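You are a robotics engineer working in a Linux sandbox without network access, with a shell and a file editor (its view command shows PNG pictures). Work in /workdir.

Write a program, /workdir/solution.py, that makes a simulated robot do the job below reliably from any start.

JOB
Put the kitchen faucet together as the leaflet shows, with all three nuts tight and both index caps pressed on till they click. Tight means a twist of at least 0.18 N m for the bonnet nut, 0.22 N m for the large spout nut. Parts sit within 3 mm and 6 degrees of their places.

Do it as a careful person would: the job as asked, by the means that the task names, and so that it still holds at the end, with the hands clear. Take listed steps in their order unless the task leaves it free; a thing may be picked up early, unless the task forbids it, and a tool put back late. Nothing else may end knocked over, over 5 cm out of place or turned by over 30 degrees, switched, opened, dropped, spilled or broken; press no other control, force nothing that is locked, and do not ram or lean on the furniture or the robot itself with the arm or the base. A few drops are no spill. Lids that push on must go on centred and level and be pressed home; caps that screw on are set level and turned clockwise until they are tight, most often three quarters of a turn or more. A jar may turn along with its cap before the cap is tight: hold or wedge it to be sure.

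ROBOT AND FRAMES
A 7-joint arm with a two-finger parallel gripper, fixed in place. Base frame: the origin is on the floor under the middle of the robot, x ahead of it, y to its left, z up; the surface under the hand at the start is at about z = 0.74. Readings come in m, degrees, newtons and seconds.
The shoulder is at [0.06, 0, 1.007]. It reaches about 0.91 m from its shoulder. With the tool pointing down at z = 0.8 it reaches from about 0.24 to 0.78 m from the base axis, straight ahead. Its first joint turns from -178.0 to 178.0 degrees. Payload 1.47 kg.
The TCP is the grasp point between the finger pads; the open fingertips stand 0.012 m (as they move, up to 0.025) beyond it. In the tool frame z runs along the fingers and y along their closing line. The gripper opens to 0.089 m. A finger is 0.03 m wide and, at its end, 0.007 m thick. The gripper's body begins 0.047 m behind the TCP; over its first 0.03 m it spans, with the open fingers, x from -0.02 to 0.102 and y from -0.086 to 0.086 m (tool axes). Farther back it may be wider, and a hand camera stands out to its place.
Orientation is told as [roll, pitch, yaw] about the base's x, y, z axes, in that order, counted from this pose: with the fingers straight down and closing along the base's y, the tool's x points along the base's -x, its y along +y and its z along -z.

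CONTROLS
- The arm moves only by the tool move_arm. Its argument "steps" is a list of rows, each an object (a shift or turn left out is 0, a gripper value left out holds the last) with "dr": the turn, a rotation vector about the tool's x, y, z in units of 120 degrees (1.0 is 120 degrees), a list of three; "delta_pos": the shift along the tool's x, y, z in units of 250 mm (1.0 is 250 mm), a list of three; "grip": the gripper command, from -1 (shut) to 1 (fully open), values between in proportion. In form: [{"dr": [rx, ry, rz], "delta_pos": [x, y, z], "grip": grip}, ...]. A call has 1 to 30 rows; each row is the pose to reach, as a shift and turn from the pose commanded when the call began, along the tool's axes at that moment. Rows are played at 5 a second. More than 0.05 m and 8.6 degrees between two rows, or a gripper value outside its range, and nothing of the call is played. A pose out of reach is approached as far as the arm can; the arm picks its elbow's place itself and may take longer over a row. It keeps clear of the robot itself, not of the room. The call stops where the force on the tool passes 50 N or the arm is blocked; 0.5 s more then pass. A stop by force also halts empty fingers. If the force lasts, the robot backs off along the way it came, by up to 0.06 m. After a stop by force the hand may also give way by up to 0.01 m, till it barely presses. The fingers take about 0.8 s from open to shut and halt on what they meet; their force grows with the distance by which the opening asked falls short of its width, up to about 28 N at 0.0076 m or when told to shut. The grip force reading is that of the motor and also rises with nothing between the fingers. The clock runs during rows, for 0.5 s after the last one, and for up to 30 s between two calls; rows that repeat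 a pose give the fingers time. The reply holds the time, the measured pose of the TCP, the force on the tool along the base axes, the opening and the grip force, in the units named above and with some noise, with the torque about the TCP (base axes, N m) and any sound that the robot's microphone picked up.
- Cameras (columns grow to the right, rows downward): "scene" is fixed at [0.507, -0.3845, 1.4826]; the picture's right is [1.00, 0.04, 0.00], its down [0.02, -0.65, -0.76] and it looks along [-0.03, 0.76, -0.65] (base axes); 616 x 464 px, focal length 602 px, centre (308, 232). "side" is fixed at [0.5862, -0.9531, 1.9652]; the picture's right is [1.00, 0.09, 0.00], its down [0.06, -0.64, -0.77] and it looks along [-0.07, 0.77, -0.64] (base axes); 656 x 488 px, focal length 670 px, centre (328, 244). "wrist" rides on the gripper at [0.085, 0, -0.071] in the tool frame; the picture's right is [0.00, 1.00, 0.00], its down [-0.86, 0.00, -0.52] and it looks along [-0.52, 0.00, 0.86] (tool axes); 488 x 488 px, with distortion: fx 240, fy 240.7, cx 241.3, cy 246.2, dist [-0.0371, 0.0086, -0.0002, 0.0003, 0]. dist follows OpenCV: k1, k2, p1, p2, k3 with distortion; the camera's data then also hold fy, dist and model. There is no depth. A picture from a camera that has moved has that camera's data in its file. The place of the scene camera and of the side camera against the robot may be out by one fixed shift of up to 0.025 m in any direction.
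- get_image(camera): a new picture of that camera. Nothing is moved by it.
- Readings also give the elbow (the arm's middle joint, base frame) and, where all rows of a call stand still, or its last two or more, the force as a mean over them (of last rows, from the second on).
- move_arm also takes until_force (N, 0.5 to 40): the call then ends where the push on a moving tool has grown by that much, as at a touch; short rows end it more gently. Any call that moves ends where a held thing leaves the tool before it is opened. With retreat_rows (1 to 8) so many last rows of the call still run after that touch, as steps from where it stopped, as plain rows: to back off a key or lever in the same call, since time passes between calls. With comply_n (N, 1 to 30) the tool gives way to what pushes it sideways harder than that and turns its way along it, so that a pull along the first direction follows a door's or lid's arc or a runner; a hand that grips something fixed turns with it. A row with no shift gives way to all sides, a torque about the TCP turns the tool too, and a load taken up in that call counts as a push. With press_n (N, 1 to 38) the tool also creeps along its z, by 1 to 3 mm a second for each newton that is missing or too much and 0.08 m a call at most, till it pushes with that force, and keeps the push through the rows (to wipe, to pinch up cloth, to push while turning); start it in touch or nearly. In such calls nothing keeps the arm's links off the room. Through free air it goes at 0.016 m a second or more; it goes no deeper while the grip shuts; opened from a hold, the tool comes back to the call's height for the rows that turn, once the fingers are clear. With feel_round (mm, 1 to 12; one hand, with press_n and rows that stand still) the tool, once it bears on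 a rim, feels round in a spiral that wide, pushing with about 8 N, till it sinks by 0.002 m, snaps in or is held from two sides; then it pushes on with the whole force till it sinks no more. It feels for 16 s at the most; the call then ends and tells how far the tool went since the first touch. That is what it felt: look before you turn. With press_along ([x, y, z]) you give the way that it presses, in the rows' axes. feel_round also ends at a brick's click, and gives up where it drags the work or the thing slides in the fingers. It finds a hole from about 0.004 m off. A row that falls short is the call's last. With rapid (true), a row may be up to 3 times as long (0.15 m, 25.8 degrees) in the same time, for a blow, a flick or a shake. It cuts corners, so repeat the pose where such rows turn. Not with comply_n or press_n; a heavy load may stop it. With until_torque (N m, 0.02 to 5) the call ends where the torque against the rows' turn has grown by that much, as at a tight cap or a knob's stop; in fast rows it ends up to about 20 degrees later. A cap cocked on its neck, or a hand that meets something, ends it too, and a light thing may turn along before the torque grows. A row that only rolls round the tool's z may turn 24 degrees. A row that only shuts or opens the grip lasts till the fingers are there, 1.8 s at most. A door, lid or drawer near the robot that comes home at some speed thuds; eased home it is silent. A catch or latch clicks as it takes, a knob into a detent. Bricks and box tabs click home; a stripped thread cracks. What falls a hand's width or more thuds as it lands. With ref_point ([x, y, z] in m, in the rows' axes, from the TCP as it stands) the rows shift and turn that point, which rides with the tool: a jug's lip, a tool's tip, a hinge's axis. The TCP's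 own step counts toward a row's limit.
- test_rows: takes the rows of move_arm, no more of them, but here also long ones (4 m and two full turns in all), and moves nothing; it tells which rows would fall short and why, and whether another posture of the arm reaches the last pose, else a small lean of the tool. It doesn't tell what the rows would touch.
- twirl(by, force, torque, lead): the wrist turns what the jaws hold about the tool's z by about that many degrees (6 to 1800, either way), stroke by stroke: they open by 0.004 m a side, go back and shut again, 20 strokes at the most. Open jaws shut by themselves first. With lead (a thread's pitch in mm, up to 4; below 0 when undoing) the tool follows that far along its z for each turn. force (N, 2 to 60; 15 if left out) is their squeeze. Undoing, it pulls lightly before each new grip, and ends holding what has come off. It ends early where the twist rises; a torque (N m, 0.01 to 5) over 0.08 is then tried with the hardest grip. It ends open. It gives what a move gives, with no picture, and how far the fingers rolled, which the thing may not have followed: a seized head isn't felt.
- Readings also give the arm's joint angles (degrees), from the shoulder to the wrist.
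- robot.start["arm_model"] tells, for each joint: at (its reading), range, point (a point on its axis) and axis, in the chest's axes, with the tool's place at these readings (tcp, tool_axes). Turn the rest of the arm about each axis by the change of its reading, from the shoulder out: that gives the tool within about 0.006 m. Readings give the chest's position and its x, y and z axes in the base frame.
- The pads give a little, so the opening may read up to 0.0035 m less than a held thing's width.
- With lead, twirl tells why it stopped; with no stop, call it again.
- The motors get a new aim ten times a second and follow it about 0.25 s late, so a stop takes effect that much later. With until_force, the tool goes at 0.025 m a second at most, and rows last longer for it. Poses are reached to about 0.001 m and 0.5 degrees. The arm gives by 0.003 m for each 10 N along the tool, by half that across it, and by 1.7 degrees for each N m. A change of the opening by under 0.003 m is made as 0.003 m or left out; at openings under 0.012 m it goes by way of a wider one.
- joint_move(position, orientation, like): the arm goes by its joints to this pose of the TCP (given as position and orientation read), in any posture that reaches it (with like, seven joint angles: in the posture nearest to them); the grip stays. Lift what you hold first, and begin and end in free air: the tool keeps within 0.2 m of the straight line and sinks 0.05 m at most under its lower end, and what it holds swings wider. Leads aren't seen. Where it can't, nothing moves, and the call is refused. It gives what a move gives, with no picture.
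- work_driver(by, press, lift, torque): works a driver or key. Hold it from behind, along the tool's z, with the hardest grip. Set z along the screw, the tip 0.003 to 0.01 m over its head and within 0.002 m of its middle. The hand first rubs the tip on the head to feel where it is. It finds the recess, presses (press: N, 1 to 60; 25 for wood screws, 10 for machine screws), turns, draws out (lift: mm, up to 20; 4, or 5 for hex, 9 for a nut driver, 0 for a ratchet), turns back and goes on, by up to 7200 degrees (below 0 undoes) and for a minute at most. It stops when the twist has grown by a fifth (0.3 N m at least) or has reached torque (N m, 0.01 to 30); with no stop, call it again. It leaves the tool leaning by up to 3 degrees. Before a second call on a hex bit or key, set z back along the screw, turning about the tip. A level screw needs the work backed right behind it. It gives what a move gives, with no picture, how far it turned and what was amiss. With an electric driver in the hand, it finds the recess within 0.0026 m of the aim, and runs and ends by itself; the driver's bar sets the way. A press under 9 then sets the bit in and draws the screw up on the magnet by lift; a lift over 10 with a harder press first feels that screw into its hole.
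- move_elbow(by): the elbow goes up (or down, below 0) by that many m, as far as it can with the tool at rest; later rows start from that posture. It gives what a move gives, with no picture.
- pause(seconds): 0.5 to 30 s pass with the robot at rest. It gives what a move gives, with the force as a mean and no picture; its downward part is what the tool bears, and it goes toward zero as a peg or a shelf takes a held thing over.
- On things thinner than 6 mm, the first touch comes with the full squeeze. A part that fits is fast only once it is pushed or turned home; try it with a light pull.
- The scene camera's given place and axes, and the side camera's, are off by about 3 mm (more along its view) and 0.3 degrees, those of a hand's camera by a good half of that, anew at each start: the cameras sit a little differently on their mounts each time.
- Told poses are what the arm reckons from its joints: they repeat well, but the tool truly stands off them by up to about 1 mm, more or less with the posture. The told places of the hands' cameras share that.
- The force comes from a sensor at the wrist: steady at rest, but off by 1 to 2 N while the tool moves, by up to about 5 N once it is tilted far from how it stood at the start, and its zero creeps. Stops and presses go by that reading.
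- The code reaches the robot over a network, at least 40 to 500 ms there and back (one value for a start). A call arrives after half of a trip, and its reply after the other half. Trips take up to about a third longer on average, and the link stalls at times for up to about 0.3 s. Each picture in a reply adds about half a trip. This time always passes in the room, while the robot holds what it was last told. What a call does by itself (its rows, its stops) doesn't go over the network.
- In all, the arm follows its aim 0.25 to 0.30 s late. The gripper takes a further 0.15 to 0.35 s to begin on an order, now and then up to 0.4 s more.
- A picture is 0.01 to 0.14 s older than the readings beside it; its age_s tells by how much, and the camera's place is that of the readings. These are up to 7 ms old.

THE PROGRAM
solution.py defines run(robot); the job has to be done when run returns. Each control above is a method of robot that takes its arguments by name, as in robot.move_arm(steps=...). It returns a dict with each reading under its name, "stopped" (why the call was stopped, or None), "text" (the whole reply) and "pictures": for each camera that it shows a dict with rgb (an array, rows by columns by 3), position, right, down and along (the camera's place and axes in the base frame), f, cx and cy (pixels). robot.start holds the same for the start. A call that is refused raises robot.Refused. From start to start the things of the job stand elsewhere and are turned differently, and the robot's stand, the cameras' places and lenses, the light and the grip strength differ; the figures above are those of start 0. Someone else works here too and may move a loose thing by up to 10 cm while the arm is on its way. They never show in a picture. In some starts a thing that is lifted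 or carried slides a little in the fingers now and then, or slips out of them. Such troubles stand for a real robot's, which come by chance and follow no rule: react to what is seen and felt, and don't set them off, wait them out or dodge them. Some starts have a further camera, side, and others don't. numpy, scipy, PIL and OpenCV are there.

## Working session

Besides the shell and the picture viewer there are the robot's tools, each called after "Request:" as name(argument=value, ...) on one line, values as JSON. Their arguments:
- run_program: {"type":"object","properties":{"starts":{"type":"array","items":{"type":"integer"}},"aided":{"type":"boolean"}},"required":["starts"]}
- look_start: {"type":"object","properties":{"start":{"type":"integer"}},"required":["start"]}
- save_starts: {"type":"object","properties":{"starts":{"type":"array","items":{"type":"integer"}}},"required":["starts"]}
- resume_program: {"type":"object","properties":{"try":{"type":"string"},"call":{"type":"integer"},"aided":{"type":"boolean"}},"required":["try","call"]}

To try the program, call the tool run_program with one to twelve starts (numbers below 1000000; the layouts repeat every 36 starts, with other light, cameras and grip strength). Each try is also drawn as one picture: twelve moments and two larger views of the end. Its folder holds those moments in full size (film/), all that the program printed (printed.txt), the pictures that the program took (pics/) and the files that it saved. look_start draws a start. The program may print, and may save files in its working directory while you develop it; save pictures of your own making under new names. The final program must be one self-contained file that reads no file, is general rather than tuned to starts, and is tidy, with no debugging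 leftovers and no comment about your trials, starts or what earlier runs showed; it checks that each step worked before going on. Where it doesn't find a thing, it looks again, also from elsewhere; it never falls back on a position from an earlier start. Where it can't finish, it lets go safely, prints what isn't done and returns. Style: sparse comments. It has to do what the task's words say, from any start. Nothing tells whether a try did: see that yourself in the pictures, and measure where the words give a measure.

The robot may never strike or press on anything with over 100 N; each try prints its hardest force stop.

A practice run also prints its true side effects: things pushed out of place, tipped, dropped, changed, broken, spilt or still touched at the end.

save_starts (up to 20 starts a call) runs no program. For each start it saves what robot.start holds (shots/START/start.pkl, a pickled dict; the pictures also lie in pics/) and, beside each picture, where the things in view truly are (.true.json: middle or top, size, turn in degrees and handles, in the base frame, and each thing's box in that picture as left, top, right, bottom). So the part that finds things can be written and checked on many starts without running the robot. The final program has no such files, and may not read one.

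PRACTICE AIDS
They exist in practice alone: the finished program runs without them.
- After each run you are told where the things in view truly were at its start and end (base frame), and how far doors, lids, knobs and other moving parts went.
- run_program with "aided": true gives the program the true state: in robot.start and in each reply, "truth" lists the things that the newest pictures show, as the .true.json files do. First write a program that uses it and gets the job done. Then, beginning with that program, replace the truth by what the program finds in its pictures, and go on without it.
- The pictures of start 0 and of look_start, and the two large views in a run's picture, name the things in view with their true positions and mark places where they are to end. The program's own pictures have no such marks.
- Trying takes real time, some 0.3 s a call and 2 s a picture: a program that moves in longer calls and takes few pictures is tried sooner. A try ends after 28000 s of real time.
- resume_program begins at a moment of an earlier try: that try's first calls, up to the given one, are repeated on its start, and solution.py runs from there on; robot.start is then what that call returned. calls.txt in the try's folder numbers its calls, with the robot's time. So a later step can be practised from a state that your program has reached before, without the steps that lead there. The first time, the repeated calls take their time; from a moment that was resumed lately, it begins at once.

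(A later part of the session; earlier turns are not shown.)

```bash
cd /workdir && cat src/c_vision.py src/d_space.py src/e_arm.py
```

```text
# ---------------------------------------------------------------- pictures

class View:
    def __init__(self, picture, tool=None, width=OPEN):
        self.told = Frame(picture['position'], Rotation.from_matrix(
            np.c_[picture['right'], picture['down'], picture['along']]).as_matrix())
        self.camera = self.told
        self.focal = np.array([picture['f'], picture.get('fy', picture['f'])])
        self.centre = np.array([picture['cx'], picture['cy']])
        self.lens = picture.get('dist', np.zeros(5))
        self.image = cv2.GaussianBlur(picture['rgb'].astype('f4'), (0, 0), 0.7)
        self.slope = np.stack([cv2.Sobel(self.image, -1, 1, 0), cv2.Sobel(self.image, -1, 0, 1)], -1) / 8
        self.clear = np.zeros(self.image.shape[:2], np.uint8)
        self.clear[4:-4, 4:-4] = 1
        if tool is not None:
            self.hide_hand(tool, width)

    def hide_hand(self, tool, width):
        self.clear[404:] = 0
        sections = [(0.0155, 0.008, 0), (0.0155, 0.014, 0.016), (0.019, 0.028, 0.045), (0.019, 0.048, 0.08)]
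        for side in (1, -1):
            corners = np.array([[x * half, side * (width / 2 + y), tip_reach(width) - back]
                                for half, thick, back in sections for x in (1, -1) for y in (-0.0008, thick)])
            self.hide(tool.out(corners))

    def hide(self, points):
        points = points[self.camera.into(points)[:, 2] > 0.01]
        if len(points) > 2:
            cv2.fillConvexPoly(self.clear, cv2.convexHull(self.pixels(points).clip(-3000, 3000).astype('i4')), 0)

    def correct(self, mount):
        self.camera = self.told @ mount

    def pixels(self, points):
        q = self.camera.into(points)
        depth = np.maximum(q[..., 2], 1e-3)
        x, y = q[..., 0] / depth, q[..., 1] / depth
        r = np.minimum(x * x + y * y, 3.0)
        k1, k2, p1, p2, k3 = self.lens
        gain = 1 + r * (k1 + r * (k2 + r * k3))
        return np.stack([x * gain + 2 * p1 * x * y + p2 * (r + 2 * x * x),
                         y * gain + p1 * (r + 2 * y * y) + 2 * p2 * x * y], -1) * self.focal + self.centre

    def at(self, layer, pixels):
        columns = np.rint(pixels[..., 0]).clip(0, layer.shape[1] - 1).astype(int)
        rows = np.rint(pixels[..., 1]).clip(0, layer.shape[0] - 1).astype(int)
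        return layer[rows, columns]

    def sees(self, points):
        return self.at(self.clear, self.pixels(points)) > 0

    def edges(self, shape, frame):
        """The shape's visible edge points: own coordinates, pixels, normals and lengths in the picture."""
        edges = shape.outline(frame.into(self.camera.p))
        edges = edges[self.sees(frame.out(edges[:, :3]))]
        pixels = self.pixels(frame.out(edges[:, :3]))
        steps = (self.pixels(frame.out(edges[:, :3] + edges[:, 3:] / 10)) - pixels) * 10
        lengths = np.linalg.norm(steps, axis=1) + 1e-9
        return edges[:, :3], pixels, steps[:, ::-1] * [1, -1] / lengths[:, None], lengths

    def edginess(self, pixels, normals):
        slope = self.at(self.slope, pixels)
        across = slope[..., 0] * normals[:, :1] + slope[..., 1] * normals[:, 1:]
        along = slope[..., 1] * normals[:, :1] - slope[..., 0] * normals[:, 1:]
        return np.tanh(np.maximum(np.linalg.norm(across, axis=-1) - np.linalg.norm(along, axis=-1), 0) / 15)

    def snap(self, pixels, normals, reach):
        """Where the nearest strong edge crosses each normal, and how much to trust it."""
        offsets = np.arange(-reach - 0.5, reach + 0.6, 0.25)
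        grid = (pixels[:, None] + normals[:, None] * offsets[:, None]).astype('f4')
        profile = cv2.remap(self.image, grid[..., 0], grid[..., 1], cv2.INTER_LINEAR)
        change, offsets = np.linalg.norm(profile[:, 4:] - profile[:, :-4], axis=2), offsets[2:-2]
        best = (np.sqrt(change) * np.exp(-0.3 * (offsets / reach) ** 2)).argmax(1)
        peak = change[np.arange(len(best)), best]
        mass = np.maximum(change - 0.7 * peak[:, None], 0) * (np.abs(offsets - offsets[best, None]) < 1.3)
        found = pixels + normals * ((mass @ offsets) / (mass.sum(1) + 1e-9))[:, None]
        return found, np.clip((peak - 5) / 20, 0, 1)


def nudged(frame, step):
    return Frame(frame.p + step[:3], Rotation.from_rotvec(step[3:]).as_matrix() @ frame.R)


def edge_misfit(shape, frame, views, reach):
    """Matches the outline to the pictures; the result gives the misses for any nearby frame."""
    matches = []
    for view in views:
        points, pixels, normals, lengths = view.edges(shape, frame)
        if len(points):
            found, trust = view.snap(pixels, normals, reach)
            matches.append((view, points, found, normals * (trust * np.sqrt(np.minimum(lengths / 2, 1)))[:, None]))
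    return lambda trial: np.concatenate([[]] + [((view.pixels(trial.out(points)) - found) * normals).sum(1)
                                                for view, points, found, normals in matches])


def refine(shape, frame, views, freedom, reaches=(3, 2, 1.5)):
    """Fits the outline; freedom holds the shifts and turns allowed, each row of its likely size."""
    freedom, total = np.array(freedom), np.zeros(len(freedom))
    start = frame
    for reach in reaches:
        misfit = edge_misfit(shape, frame, views, reach)
        misses = misfit(frame)
        slopes = np.array([misfit(nudged(frame, row / 100)) - misses for row in freedom]).T * 100
        step = np.zeros(len(freedom))
        for _ in range(4):
            weights = 1 / (1 + ((misses + slopes @ step) / (0.3 * reach)) ** 2)
            normal = slopes.T @ (slopes * weights[:, None]) + np.eye(len(freedom))
            step = -np.linalg.solve(normal, slopes.T @ (misses * weights) + total)
        total += step
        frame = nudged(start, total @ freedom)
    return frame


def agreement(shape, frame, views, shifts=np.zeros((1, 3))):
    """The share of the outline that lies on edges in the pictures, for each shift of the shape."""
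    found, whole = np.zeros(len(shifts)), 1e-9
    for view in views:
        points, pixels, normals, lengths = view.edges(shape, frame)
        if len(points) > 8:
            middle = frame.out(points.mean(0))
            moves = view.pixels(middle + shifts) - view.pixels(middle)
            found += view.edginess(pixels + moves[:, None], normals) @ lengths
            whole += lengths.sum()
    return found / whole


def lead(shape, frame, rival, views):
    """How far the edges that only one of two frames would show speak for the first."""
    total, whole = 0.0, 1e-9
    for view in views:
        first, second = view.edges(shape, frame), view.edges(shape, rival)
        for sign, (_, pixels, normals, lengths), other in ((1, first, second), (-1, second, first)):
            gaps = pixels[:, None] - other[1]
            shared = (np.abs((gaps * other[2]).sum(-1)) < 1.6) & (np.linalg.norm(gaps, axis=-1) < other[3] + 1.6)
            total += sign * ((view.edginess(pixels, normals) - 0.4) * ~shared.any(1)) @ lengths
            whole += lengths.sum() / 2
    return total / whole


def grid(half, step):
    ticks = np.arange(-half, half + step / 2, step)
    return np.array([(x, y, 0) for y in ticks for x in ticks])


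def search(shape, frames, views, half, step):
    """The best of the frames, each slid about on the level."""
    shifts = grid(half, step)
    scores = np.array([agreement(shape, frame, views, shifts) for frame in frames])
    k, j = np.unravel_index(scores.argmax(), scores.shape)
    return frames[k].shifted(shifts[j])


def freedoms(x=0.0, y=0.0, z=0.0, roll=0.0, pitch=0.0, yaw=0.0):
    sizes = np.r_[x, y, z, np.radians([roll, pitch, yaw])]
    return np.diag(sizes)[sizes > 0]


def brass_triples(view, level):
    """Likely places of three brass ports in a row on a grey base, the best first."""
    log = np.log(cv2.GaussianBlur(view.image, (0, 0), 0.7) + 8)
    redness, yellowness = log[..., 0] - log[..., 1], log[..., 1] - log[..., 2]
    step = 0.004
    ticks = np.arange(-1, 1, step)
    x, y = np.meshgrid(ticks, ticks)

    def from_above(layer, z):
        pixels = view.pixels(np.stack([x, y, np.full_like(x, z)], -1)).astype('f4')
        return cv2.GaussianBlur(cv2.remap(layer, pixels[..., 0], pixels[..., 1], cv2.INTER_LINEAR), (0, 0), 1.5)

    def sample(layer, points):
        return map_coordinates(layer, np.moveaxis((points[..., ::-1] + 1) / step, -1, 0), order=1)

    brass = from_above(np.clip(yellowness - 2 * np.maximum(redness - 0.3, 0), 0, 1.2), level - 0.015)
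    brass -= cv2.GaussianBlur(brass, (0, 0), 7)
    grey = from_above(np.clip(0.6 - np.hypot(redness, yellowness), 0, 1), level - 0.038)
    yaws = np.arange(0, 180, 2)
    along = spin(UP, yaws)[:, None, :2, 0]
    triples = []
    for row, column in np.argwhere((brass == maximum_filter(brass, 7)) & (brass > 0.08)):
        middle = ticks[[column, row]]
        scores = (sample(brass, middle + along * np.c_[[x for x, _, _ in DECK.ports.values()]]).min(1)
                  * sample(grey, middle + along * np.c_[[-0.06, -0.045, 0.045, 0.06]]).mean(1))
        triples.append((scores.max(), Frame(np.r_[middle, level], spin(UP, yaws[scores.argmax()]))))
    return sorted(triples, key=lambda triple: -triple[0])


def calibrate(deck, views, mount):
    """Fits the ports and the hand camera's seat on its mount together."""
    sizes = np.r_[0.02, 0.02, 0.01, 0.1, [0.002] * 3, [0.004] * 3]
    start, step = deck, np.r_[np.zeros(4), mount.p, Rotation.from_matrix(mount.R).as_rotvec()] / sizes

    def apply(step):
        change = step * sizes
        seat = nudged(Frame(np.zeros(3)), change[4:])
        for view in views:
            view.correct(seat)
        return nudged(start, np.r_[change[:3], 0, 0, change[3]]), seat

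    for reach in (5, 4, 3, 2, 1.5, 1.5):
        misfit = edge_misfit(DECK, apply(step)[0], views, reach)
        step = least_squares(lambda s: np.r_[misfit(apply(s)[0]), s / 2], step, loss='soft_l1',
                             f_scale=0.25 * reach, max_nfev=8).x
    return apply(step)


# ---------------------------------------------------------------- free space
# A hand pose for planning is (x, y, z, azimuth, tilt); the closing line stays level.

CUBE_EDGES = np.array([np.roll(point, k) for k in range(3) for point in itertools.product((1, -1), (1, -1), np.linspace(-1, 1, 25))])


def pose_of(point, azimuth, tilt):
    radial = heading(point - SHOULDER)
    return np.r_[point, radial + wrap(azimuth - radial), tilt]


def tool_at(pose):
    return Frame(pose[:3], hand_axes(pose[3], pose[4]))


def pose_near(tool):
    ahead = np.cross(UP, tool.R[:, 1])
    return pose_of(tool.p, heading(ahead), np.degrees(np.arctan2(tool.axis @ ahead, -tool.axis[2])))


def moved(pose, by):
    return pose + np.r_[by, 0, 0]


def between(a, b, step=0.008, angle=3.0):
    span = max(np.linalg.norm((b - a)[:3]) / step, np.abs(b - a)[3:].sum() / angle)
    return np.linspace(a, b, int(span) + 2)


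def hand_balls(width):
    """The gripper, its camera and the flange as rows of x, y, z, radius."""
    tip, half = tip_reach(width), width / 2
    side = [(x, half + 0.0035, tip - z, 0.0038) for x in (-0.0117, -0.004, 0.004, 0.0117) for z in (0.0035, 0.011)]
    side += [(x, half + 0.007, tip - z, 0.007) for x in (-0.0085, 0, 0.0085) for z in (0.022, 0.035)]
    side += [(0, half + 0.014, tip - 0.048, 0.016), (0, half + 0.026, tip - 0.061, 0.012)]
    swing = np.arcsin((half - 0.009) / 0.055)
    side += [(0, 0.035 + arm * np.sin(swing + bend), -0.091 + arm * np.cos(swing + bend), 0.0105)
             for arm, bend in ((0.048, 0.42), (0.03, 0.6))]
    side += [(0, 0.033, -0.066, 0.022), (0, 0.011, -0.066, 0.022), (0, 0.025, -0.095, 0.031), (0, 0.018, -0.125, 0.04),
             (0, 0.045, -0.17, 0.013)]
    side += [(-0.044, 0.006, z, 0.014) for z in (-0.086, -0.103, -0.12)]
    side += [(x, 0.007, z, 0.009) for x, z in ((0.0825, -0.08), (0.0935, -0.0735), (0.099, -0.083), (0.088, -0.09))]
    middle = [(0, 0, -0.165, 0.052), (0, 0, -0.205, 0.05), (0, 0, -0.25, 0.058), (0.068, 0, -0.098, 0.01), (0.05, 0, -0.11, 0.01)]
    return np.r_[side, np.array(side) * [1, -1, 1, 1], middle]


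def elbow_and_wrist(poses):
    """Where the arm's joints lie with the elbow up, and how far the wrist is from the shoulder."""
    upper, fore = 0.2976, 0.3511
    along = hand_axes(poses[:, 3], poses[:, 4])[:, :, 2]
    flange = poses[:, :3] - 0.247 * along
    inward = SHOULDER - flange
    wrist = flange + 0.076 * unit(inward - (inward * along).sum(1)[:, None] * along)
    stretch = np.linalg.norm(wrist - SHOULDER, axis=1)[:, None]
    out = (wrist - SHOULDER) / stretch
    ahead = (stretch ** 2 + upper ** 2 - fore ** 2) / (2 * stretch)
    rise = np.sqrt(np.maximum(upper ** 2 - ahead ** 2, 0))
    return SHOULDER + ahead * out + rise * unit(UP - out[:, 2:] * out), wrist, stretch[:, 0]


def within_reach(poses, spare):
    """Whether the arm takes the poses neither stretched out nor with a straight or flipped wrist."""
    elbow, wrist, stretch = elbow_and_wrist(poses)
    fingers, forearm = hand_axes(poses[:, 3], poses[:, 4])[:, :, 2], unit(wrist - elbow)
    side = unit(np.cross(UP, wrist - SHOULDER))
    under = unit(np.cross(side, forearm) - 0.227 * forearm)
    down, aside = (fingers * under).sum(1), np.abs((fingers * side).sum(1))
    bent = (np.hypot(down, aside) > 0.2 + 0.08 * spare) & (down > (0.15 * spare - 0.55) * aside)
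    swing = np.abs(poses[:, 3] - heading(poses[:, :3] - SHOULDER))
    return bent & (swing < 171 - 0.6 * np.abs(poses[:, 4]) - 4 * spare) & (stretch > 0.22) & (stretch < 0.647 - 0.002 * spare)


class Solid:
    """A box, or with two half sizes a cylinder, about the origin of a frame."""

    def __init__(self, frame, *half):
        self.frame, self.half = frame, np.array(half)
        self.top = self.rims()[:, 2].max()

    def distance(self, points):
        q = np.abs(self.frame.into(points))
        if len(self.half) == 2:
            q = np.stack([np.hypot(q[..., 0], q[..., 1]), q[..., 2]], -1)
        q -= self.half
        return np.linalg.norm(np.maximum(q, 0), axis=-1) + np.minimum(q.max(-1), 0)

    def rims(self):
        if len(self.half) == 2:
            return self.frame.out(np.r_[ring(*self.half, 12), -ring(*self.half, 12)])
        return self.frame.out(CUBE_EDGES * self.half)


class Space:
    """Room for the hand at one opening, with what it carries, among solids."""

    def __init__(self, solids, width, load=None, floor=-1.0):
        self.solids, self.floor = solids, floor
        self.balls = hand_balls(width) if load is None else np.r_[hand_balls(width), load]

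    def clearance(self, poses, spare=1):
        """The least gap at each pose, up to 0.03; -1 where the arm can't take the pose."""
        poses = np.atleast_2d(poses)
        axes = hand_axes(poses[:, 3], poses[:, 4])
        hand = poses[:, None, :3] + self.balls[:, :3] @ axes.transpose(0, 2, 1)
        elbow, wrist, _ = elbow_and_wrist(poses)
        forearm = wrist[:, None] + np.c_[[0, 0.2, 0.4]] * (elbow - wrist)[:, None]
        centres, radii = np.concatenate([hand, forearm], 1), np.r_[self.balls[:, 3], 0.068, 0.06, 0.06]
        lows = centres[..., 2] - radii
        gaps = np.where(within_reach(poses, spare) & (lows.min(1) > self.floor), 0.03, -1.0)
        for solid in self.solids:
            near = (gaps > -1) & (lows.min(1) < solid.top + 0.03)
            if near.any():
                low = lows[near].min(0) < solid.top + 0.03
                gaps[near] = np.minimum(gaps[near], (solid.distance(centres[near][:, low]) - radii[low]).min(1))
        return gaps

    def lowest(self, pose):
        return (tool_at(pose).out(self.balls[:, :3])[:, 2] - self.balls[:, 3]).min()

    def least(self, *poses):
        """The least gap along straight moves through the poses."""
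        return self.clearance(np.concatenate([between(a, b) for a, b in zip(poses, poses[1:])]), 0).min()

    def route(self, start, goal, rng, margin=0.018):
        """Poses to pass on the way to the goal, found by growing a tree from each end."""
        ends, weights = np.array([start, goal]), np.array([1, 1, 1, 0.002, 0.003])
        allowed = np.clip(self.clearance(ends, 0) - 0.002, -0.005, margin)

        def free(a, b):
            poses = between(a, b, 0.015, 5.0)
            away = np.linalg.norm((poses[:, None] - ends) * weights, axis=2)
            needed = np.minimum((allowed + 0.15 * away).min(1), margin)
            return ((self.clearance(poses, 0) >= needed) | (away.min(1) < 0.008)).all()

        def pulled_taut(path):
            for share, k in itertools.product((0.5, 0.4, 0.3, 0.2, 0.1), range(1, len(path) - 1)):
                for aim in (path[k - 1] + path[k + 1]) / 2, path[k - 1], path[k + 1]:
                    via = path[k] + share * (aim - path[k])
                    if free(path[k - 1], via) and free(via, path[k + 1]):
                        path[k] = via
            return path[1:]

        if free(start, goal):
            return [goal]
        trees = [[[start]], [[goal]]]
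        for attempt in range(900):
            point = start[:3] + rng.uniform(-0.1, 1.1) * (goal - start)[:3] + rng.normal(0, 0.03 + attempt / 4000, 3)
            point[2] = rng.uniform(ends[:, 2].min(), min(ends[:, 2].max() + 0.04 + attempt / 400, 1.2))
            turn = start[3:] + rng.uniform(0, 1, 2) * (goal - start)[3:] + rng.normal(0, min(attempt / 4, 30), 2)
            via = np.r_[point, turn[0], np.clip(turn[1], -50, 62)]
            if self.clearance(via)[0] < margin:
                continue
            grown = []
            for tree in trees:
                nearest = min(tree, key=lambda path: np.linalg.norm((path[-1] - via) * weights))
                if free(nearest[-1], via):
                    tree.append(nearest + [via])
                    grown.append(tree[-1])
            if len(grown) == 2:
                rest, path = grown[0][1:] + grown[1][-2::-1], [start]
                while rest:
                    k = next((k for k in range(len(rest) - 1, 0, -1) if free(path[-1], rest[k])), 0)
                    path.append(rest[k])
                    rest = rest[k + 1:]
                return pulled_taut(path)
        raise Failed('no free way for the hand')


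# ---------------------------------------------------------------- the arm

class Arm:
    """Tool frames here include the offset between the arm's readings and the hand camera's."""

    def __init__(self, robot):
        self.robot, self.sounds = robot, []
        self.offset, self.offsets = np.zeros(3), []
        self.note(robot.start)

    def note(self, reply):
        turn = Rotation.from_euler('xyz', reply['orientation'], degrees=True).as_matrix()
        self.tool = Frame(reply['position'] + self.offset, turn @ TOOL_AT_ZERO)
        self.force, self.torque = np.array(reply['force']), np.array(reply['ft_torque'])
        self.width, self.joints = reply['width'], np.array(reply['joint angles'])
        self.elbow, self.stopped, self.text = np.array(reply['elbow']), reply['stopped'], reply['text']
        self.sounds += [row for row in self.text.splitlines() if row.startswith('heard')]

    @property
    def pose(self):
        return pose_near(self.tool)

    def play(self, frames, **options):
        """Passes through tool frames until they are done or the arm is stopped."""
        for first in range(0, len(frames), 30):
            rows = []
            for frame in frames[first:first + 30]:
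                step = self.tool.inverse() @ frame
                rows.append({'delta_pos': (step.p / 0.25).tolist(),
                             'dr': (Rotation.from_matrix(step.R).as_rotvec(degrees=True) / 120).tolist()})
            self.note(self.robot.move_arm(steps=rows, **options))
            if self.stopped or 'out of reach' in self.text:
                break

    def glide(self, goal, step=0.02, **options):
        """Goes straight to a tool frame."""
        shift = goal.p - self.tool.p
        turn = Rotation.from_matrix(goal.R @ self.tool.R.T).as_rotvec(degrees=True)
        n = int(max(np.linalg.norm(shift) / step, np.linalg.norm(turn) / 6)) + 1
        frames = [Frame(self.tool.p + shift * k / n, spin(turn, k / n) @ self.tool.R) for k in range(1, n + 1)]
        self.play(frames + frames[-1:], **options)

    def turn(self, centre, degrees, **options):
        """Turns clockwise about an upright axis."""
        angles = np.linspace(0, degrees, int(abs(degrees) / 7.6) + 2)[1:]
        self.play([self.tool.turned(spin(UP, -angle), centre) for angle in angles], **options)

    def follow(self, path, pace=1.0):
        for goal in path:
            self.play([tool_at(pose) for pose in between(self.pose, goal, 0.04 * pace, 7.0)[1:]])
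            if self.stopped:
                raise Failed(f'the arm was stopped: {self.stopped}')
            if np.linalg.norm(self.tool.p - goal[:3]) > 0.006 or np.abs(self.pose - goal)[3:].max() > 3:
                raise Failed('the arm fell short')

    def grip(self, width):
        self.note(self.robot.move_arm(steps=[{'grip': float(np.clip(2 * width / OPEN - 1, -1, 1))}]))

    def press(self, force, rows=10, **options):
        down = (-UP @ self.tool.R).tolist()
        self.note(self.robot.move_arm(steps=[{}] * rows, press_n=force, press_along=down, **options))

    def rest(self):
        self.note(self.robot.pause(seconds=0.5))

    def raise_elbow(self):
        sag = elbow_and_wrist(self.pose[None])[0][0, 2] - self.elbow[2]
        if sag > 0.02:
            self.note(self.robot.move_elbow(by=float(sag)))

    def unwind(self, pose):
        tool = tool_at(pose)
        radial = heading(tool.p - SHOULDER)
        angles = Rotation.from_matrix(tool.R @ TOOL_AT_ZERO).as_euler('xyz', degrees=True)
        like = [float(radial), 0, 0, 110, 0, 80, float(radial - pose[3])]
        self.note(self.robot.joint_move(position=tool.p.tolist(), orientation=angles.tolist(), like=like))

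    def picture(self):
        picture = self.robot.get_image(camera='wrist')['pictures']['wrist']
        told = self.tool.shifted(-self.offset)
        self.offsets.append(picture['position'] - told.out(EYE))
        self.offset = np.median(self.offsets, axis=0)
        self.tool = told.shifted(self.offset)
        return picture
```

```bash
cd /workdir && cat src/f_bench.py
```

```text
# ---------------------------------------------------------------- what lies where

UPRIGHT, LYING, INVERTED = WAYS = range(3)


class Part:
    def __init__(self, shape, frame, score=0.0):
        self.shape, self.frame, self.score = shape, frame, score
        self.port, self.turned, self.inspected = None, 0.0, False

    @property
    def loose(self):
        return self.port is None and self.shape is not SPOUT

    @property
    def spot(self):
        return self.frame.out(UP * self.shape.band_level)

    @property
    def way(self):
        return int(np.searchsorted([35, 145], lean(self.frame.axis)))

    @property
    def lying(self):
        return self.way == LYING

    @property
    def width(self):
        return FITS[self.shape].width * (1.155 if self.lying and self.shape.hexagon else 1)


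def rest_frames(shape, tilt, point, level):
    """The frames in which a part can touch a surface at that tilt, with its coloured band over the point."""
    turns = spin(UP, np.arange(0, 360 if tilt % 180 else 60 if shape.hexagon else 1, 15)) @ spin([0, 1, 0], tilt)
    return [Frame(np.r_[point[:2] - R[:2, 2] * shape.band_level, level + shape.drop(R)], R) for R in turns]


class Bench:
    CELL = 0.0025

    def __init__(self, deck, views):
        self.fixtures, self.parts, self.fallen, self.blocked = {DECK: deck}, [], set(), []
        self.ticks = np.arange(-0.5, 0.5, self.CELL), np.arange(-0.3, 0.28, self.CELL)
        bare = self.cells(0)[30:90:3, 80:320:3].reshape(-1, 3)
        wood = np.log(np.concatenate([view.at(view.image, view.pixels(bare[view.sees(bare)])) for view in views]) + 8)
        self.wood = np.median(wood, axis=0)
        self.wood_tint = np.median(wood[:, :2] - wood[:, 1:], axis=0)

    @property
    def deck(self):
        return self.fixtures[DECK]

    @property
    def level(self):
        return self.deck.p[2] - DECK.height

    def port(self, name):
        return self.deck.out([DECK.ports[name][0], 0, 0])

    def cells(self, height):
        x, y = np.meshgrid(*self.ticks)
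        return self.deck.out(np.stack([x, y, np.full_like(x, height - DECK.height)], -1))

    def solids(self, without=()):
        things = [(shape, frame) for shape, frame in self.fixtures.items()]
        things += [(part.shape, part.frame) for part in self.parts if part not in without and part.frame]
        return [solid for shape, frame in things for solid in shape.solids(frame)]

    def tints(self, pixels):
        """How well pixels match each colour of part, with the table as the white balance."""
        log = np.log(pixels + 8)
        red = log[..., 0] - log[..., 1] - self.wood_tint[0] + 0.28
        yellow = log[..., 1] - log[..., 2] - self.wood_tint[1] + 0.36
        light = log[..., 1] - self.wood[1]
        plain = np.clip((0.46 - np.abs(red + yellow)) / 0.15, 0, 1) * (np.abs(red - yellow) < 0.25)
        return {'red': np.clip((red - yellow - 0.2) / 0.2, 0, 1), 'blue': np.clip((-red - yellow - 0.08) / 0.18, 0, 1),
                'metal': plain, 'white': plain * np.clip(1 + (light + 0.3) / 0.5, 0, 1),
                'black': np.maximum(plain, light < -1.1) * np.clip(-light / 0.3, 0, 1)}

    def unhidden(self, view):
        """The view without the pixels in which something large may stand before the table."""
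        view = copy.copy(view)
        view.clear = view.clear.copy()
        for solid in self.solids([part for part in self.parts if part.loose]):
            view.hide(solid.rims())
        return view

    def shows(self, part, views):
        """Whether enough of a part is in sight to judge it."""
        return any(view.sees(part.frame.out(part.shape.rims[:, :3])).mean() > 0.45 for view in views)

    def sweep(self, shape, views, height, yaws):
        """Frames at which a flat outline best matches the edges at that height, over the whole table."""
        cells, field, seen = self.cells(height), 0, 0
        for view in views:
            pixels = view.pixels(cells).astype('f4')
            image = cv2.remap(view.image, pixels[..., 0], pixels[..., 1], cv2.INTER_LINEAR)
            slant = ((cv2.Sobel(image, -1, 1, 0) + 1j * cv2.Sobel(image, -1, 0, 1)) ** 2).sum(-1) / 64
            mask = cv2.erode(view.at(self.unhidden(view).clear, pixels), np.ones((3, 3)))
            field, seen = field + mask * slant / (np.abs(slant) + 150), seen + mask
        field = field / np.maximum(seen, 2)
        layers = [cv2.GaussianBlur(layer.astype('f4'), (0, 0), 0.8) for layer in (field.real, field.imag)]
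        edges, found = shape.outline(UP), []
        half = int(np.linalg.norm(edges[:, :2], axis=1).max() / self.CELL) + 2
        for yaw in yaws:
            turn = spin(UP, yaw)
            columns, rows = np.rint(edges[:, :3] @ turn.T / self.CELL + half).astype(int).T[:2]
            kernel = np.zeros((2 * half + 1, 2 * half + 1), complex)
            kernel[rows, columns] = -np.exp(2j * np.radians(heading(edges[:, 3:] @ turn.T)))
            score = sum(cv2.filter2D(layer, -1, weights.astype('f4'), borderType=cv2.BORDER_CONSTANT)
                        for layer, weights in zip(layers, (kernel.real, kernel.imag)))
            cell = np.unravel_index(score.argmax(), score.shape)
            found.append((score[cell], Frame(cells[cell], self.deck.R @ turn)))
        return [frame for _, frame in sorted(found, key=lambda pair: -pair[0])[:4]]

    def find_fixtures(self, views):
        """Finds the leaflet, the two wooden blocks and the spout; returns whether all were there."""
        self.fixtures = {DECK: self.deck}
        footprint = Block(2 * LEAFLET.half_width, 0.185, 0)
        guesses = {LEAFLET: lambda: [frame @ Frame([0, -0.0925, 0]) for frame in self.sweep(footprint, views, 0, range(-24, 25))],
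                   RACK: lambda: self.sweep(RACK, views, 2 * RACK.half[2], range(0, 180, 5)),
                   SPOUT_STAND: lambda: self.sweep(SPOUT_STAND, views, 2 * SPOUT_STAND.half[2], range(0, 180, 5))}
        for shape, guess in guesses.items():
            fits = [refine(shape, frame, views, freedoms(0.005, 0.005, yaw=3), (5, 3, 2)) for frame in guess()]
            best = max(fits, key=lambda frame: agreement(shape, frame, views)[0])
            if agreement(shape, best, views)[0] > 0.5:
                self.fixtures[shape] = best
        return len(self.fixtures) == 4

    def find_spout(self, views):
        stand = self.fixtures[SPOUT_STAND]
        turns = [stand @ Frame([0, 0, 0], spin(UP, yaw) @ spin([1, 0, 0], 1.7)) for yaw in np.arange(0, 360, 2.5)]
        frame = max(turns, key=lambda frame: agreement(SPOUT, frame, views)[0])
        frame = refine(SPOUT, frame, views, freedoms(0.0003, 0.0003, 0, 0.3, 0.3, 2))
        return Part(SPOUT, frame, agreement(SPOUT, frame, views)[0])

    def spots(self, views, least=0.22):
        """Places on the table that have a part's colour in most of the views."""
        layers = [(view, self.tints(view.image)) for view in views]
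        spots = []
        for height in (0.008, 0.02, 0.031):
            cells = self.cells(height)
            sums, seen = dict.fromkeys(('red', 'blue', 'metal'), 0), 0
            for view, tints in layers:
                pixels = view.pixels(cells)
                open_ = view.at(view.clear, pixels)
                seen = seen + open_
                for colour in sums:
                    sums[colour] = sums[colour] + open_ * view.at(tints[colour], pixels)
            for colour, total in sums.items():
                share, size = (total / np.maximum(seen, 1)).astype('f4'), 3.6 if colour == 'metal' else 1.8
                peaks = cv2.GaussianBlur(share, (0, 0), size) - cv2.GaussianBlur(share, (0, 0), 12)
                spots += [(peaks[row, column], colour, cells[row, column])
                          for row, column in np.argwhere((peaks == maximum_filter(peaks, 9)) & (peaks > least))]
        kept, fixed = [], self.solids(self.parts)
        for _, colour, point in sorted(spots, key=lambda spot: -spot[0]):
            bare = all(solid.distance(np.r_[point[:2], self.level + 0.001]) > 0.003 for solid in fixed)
            near = 0.2 < np.linalg.norm((point - SHOULDER)[:2]) < 0.89
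            if bare and near and all(np.linalg.norm((point - other)[:2]) > 0.016 or colour != shade for shade, other in kept):
                kept.append((colour, point))
        return kept

    def likeness(self, shape, frame, views):
        """How well both the outline and the colour of a part match, from 0 to 1."""
        matches = [[0.0]]
        for view in views:
            points = frame.out(shape.skin(frame.into(view.camera.p), frame.R[2]))
            matches.append(self.tints(view.at(view.image, view.pixels(points[view.sees(points)])))[shape.colour])
        return agreement(shape, frame, views)[0] * min(np.concatenate(matches).mean() / 0.75, 1)

    def reading(self, shape, frames, views, spread=0.009):
        """The part as it best matches the pictures near any of the frames, without leaving its surface."""
        frame = search(shape, frames, views, spread, 0.0018)
        turns = shape.hexagon or 5 < lean(frame.axis) < 175
        if turns:
            frame = search(shape, [frame.turned(spin(UP, yaw), frame.p) for yaw in range(-9, 10, 3)], views, 0.002, 0.001)
        frame = refine(shape, frame, views, freedoms(0.004, 0.004, yaw=8 * turns))
        return Part(shape, frame, self.likeness(shape, frame, views))

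    def best_reading(self, shapes, point, views, ways=WAYS):
        """The likeliest way for one of the shapes to rest near a point."""
        found = [self.reading(shape, rest_frames(shape, (0, shape.side_lean, 180)[way], point, self.level), views)
                 for shape, way in itertools.product(shapes, ways) if way != INVERTED or shape in self.fallen]
        return max(found, key=lambda part: part.score * (1 if part.way == UPRIGHT else 0.85))

    def close_reading(self, shape, point, views):
        """From close views, also tells which end of a part is which and whether it leans on something."""
        def fit(tilt):
            return self.reading(shape, rest_frames(shape, tilt, point, self.level), views)

        best, lying = fit(0), fit(shape.side_lean)
        reversed_ = lying.frame.turned(spin(UP, 180), lying.frame.p)
        rivals = [(lying, 0.02), (self.reading(shape, [reversed_], views, 0.0036), 0.0), (fit(180), 0.02)]
        for tilt in (20, 45, 65, 100, 115, 135, 160):
            frame = refine(shape, fit(tilt).frame, views, freedoms(0.004, 0.004, 0.003, 6, 6, 6), (4, 3, 2, 1.5))
            rivals.append((Part(shape, frame, self.likeness(shape, frame, views)), 0.12))
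        for rival, margin in rivals:
            ahead = lead(shape, rival.frame, best.frame, views) > max(margin, 0.02 * (best.way == UPRIGHT))
            if ahead and rival.score > 0.6 * best.score:
                best = rival
        return best

    def has_room(self, part):
        return all(np.linalg.norm(part.frame.p - other.frame.p) > 0.8 * (part.shape.radius + other.shape.radius)
                   for other in self.parts if other.loose)

    def missing(self):
        """The kinds of the parts that are neither fitted nor known to lie somewhere."""
        shapes = [shape for shape, _ in STEPS]
        for part in self.parts:
            shapes.remove(part.shape)
        return shapes

    def find_parts(self, views):
        """Lists the loose parts anew; returns the doubtful readings, the likeliest first."""
        self.parts = [part for part in self.parts if not part.loose]
        views, kinds = [self.unhidden(view) for view in views], self.missing()
        spots = self.spots(views)
        for ways in (UPRIGHT, INVERTED), WAYS:
            readings = []
            for colour, point in spots:
                facing = sorted((view for view in views if view.sees(point)), key=lambda view: np.linalg.norm(view.camera.p - point))
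                alike = [shape for shape in dict.fromkeys(kinds) if shape.hue == colour]
                if alike and all(np.linalg.norm((point - part.frame.p)[:2]) > part.shape.radius + 0.006 for part in self.parts if part.loose):
                    readings.append(self.best_reading(alike, point, facing[:3], ways))
            readings.sort(key=lambda part: -part.score)
            for part in readings:
                if part.score > 0.58 and part.shape in self.missing() and self.has_room(part):
                    self.parts.append(part)
            kinds = self.missing()
        return [part for part in readings if part.score > 0.12 and part not in self.parts]
```

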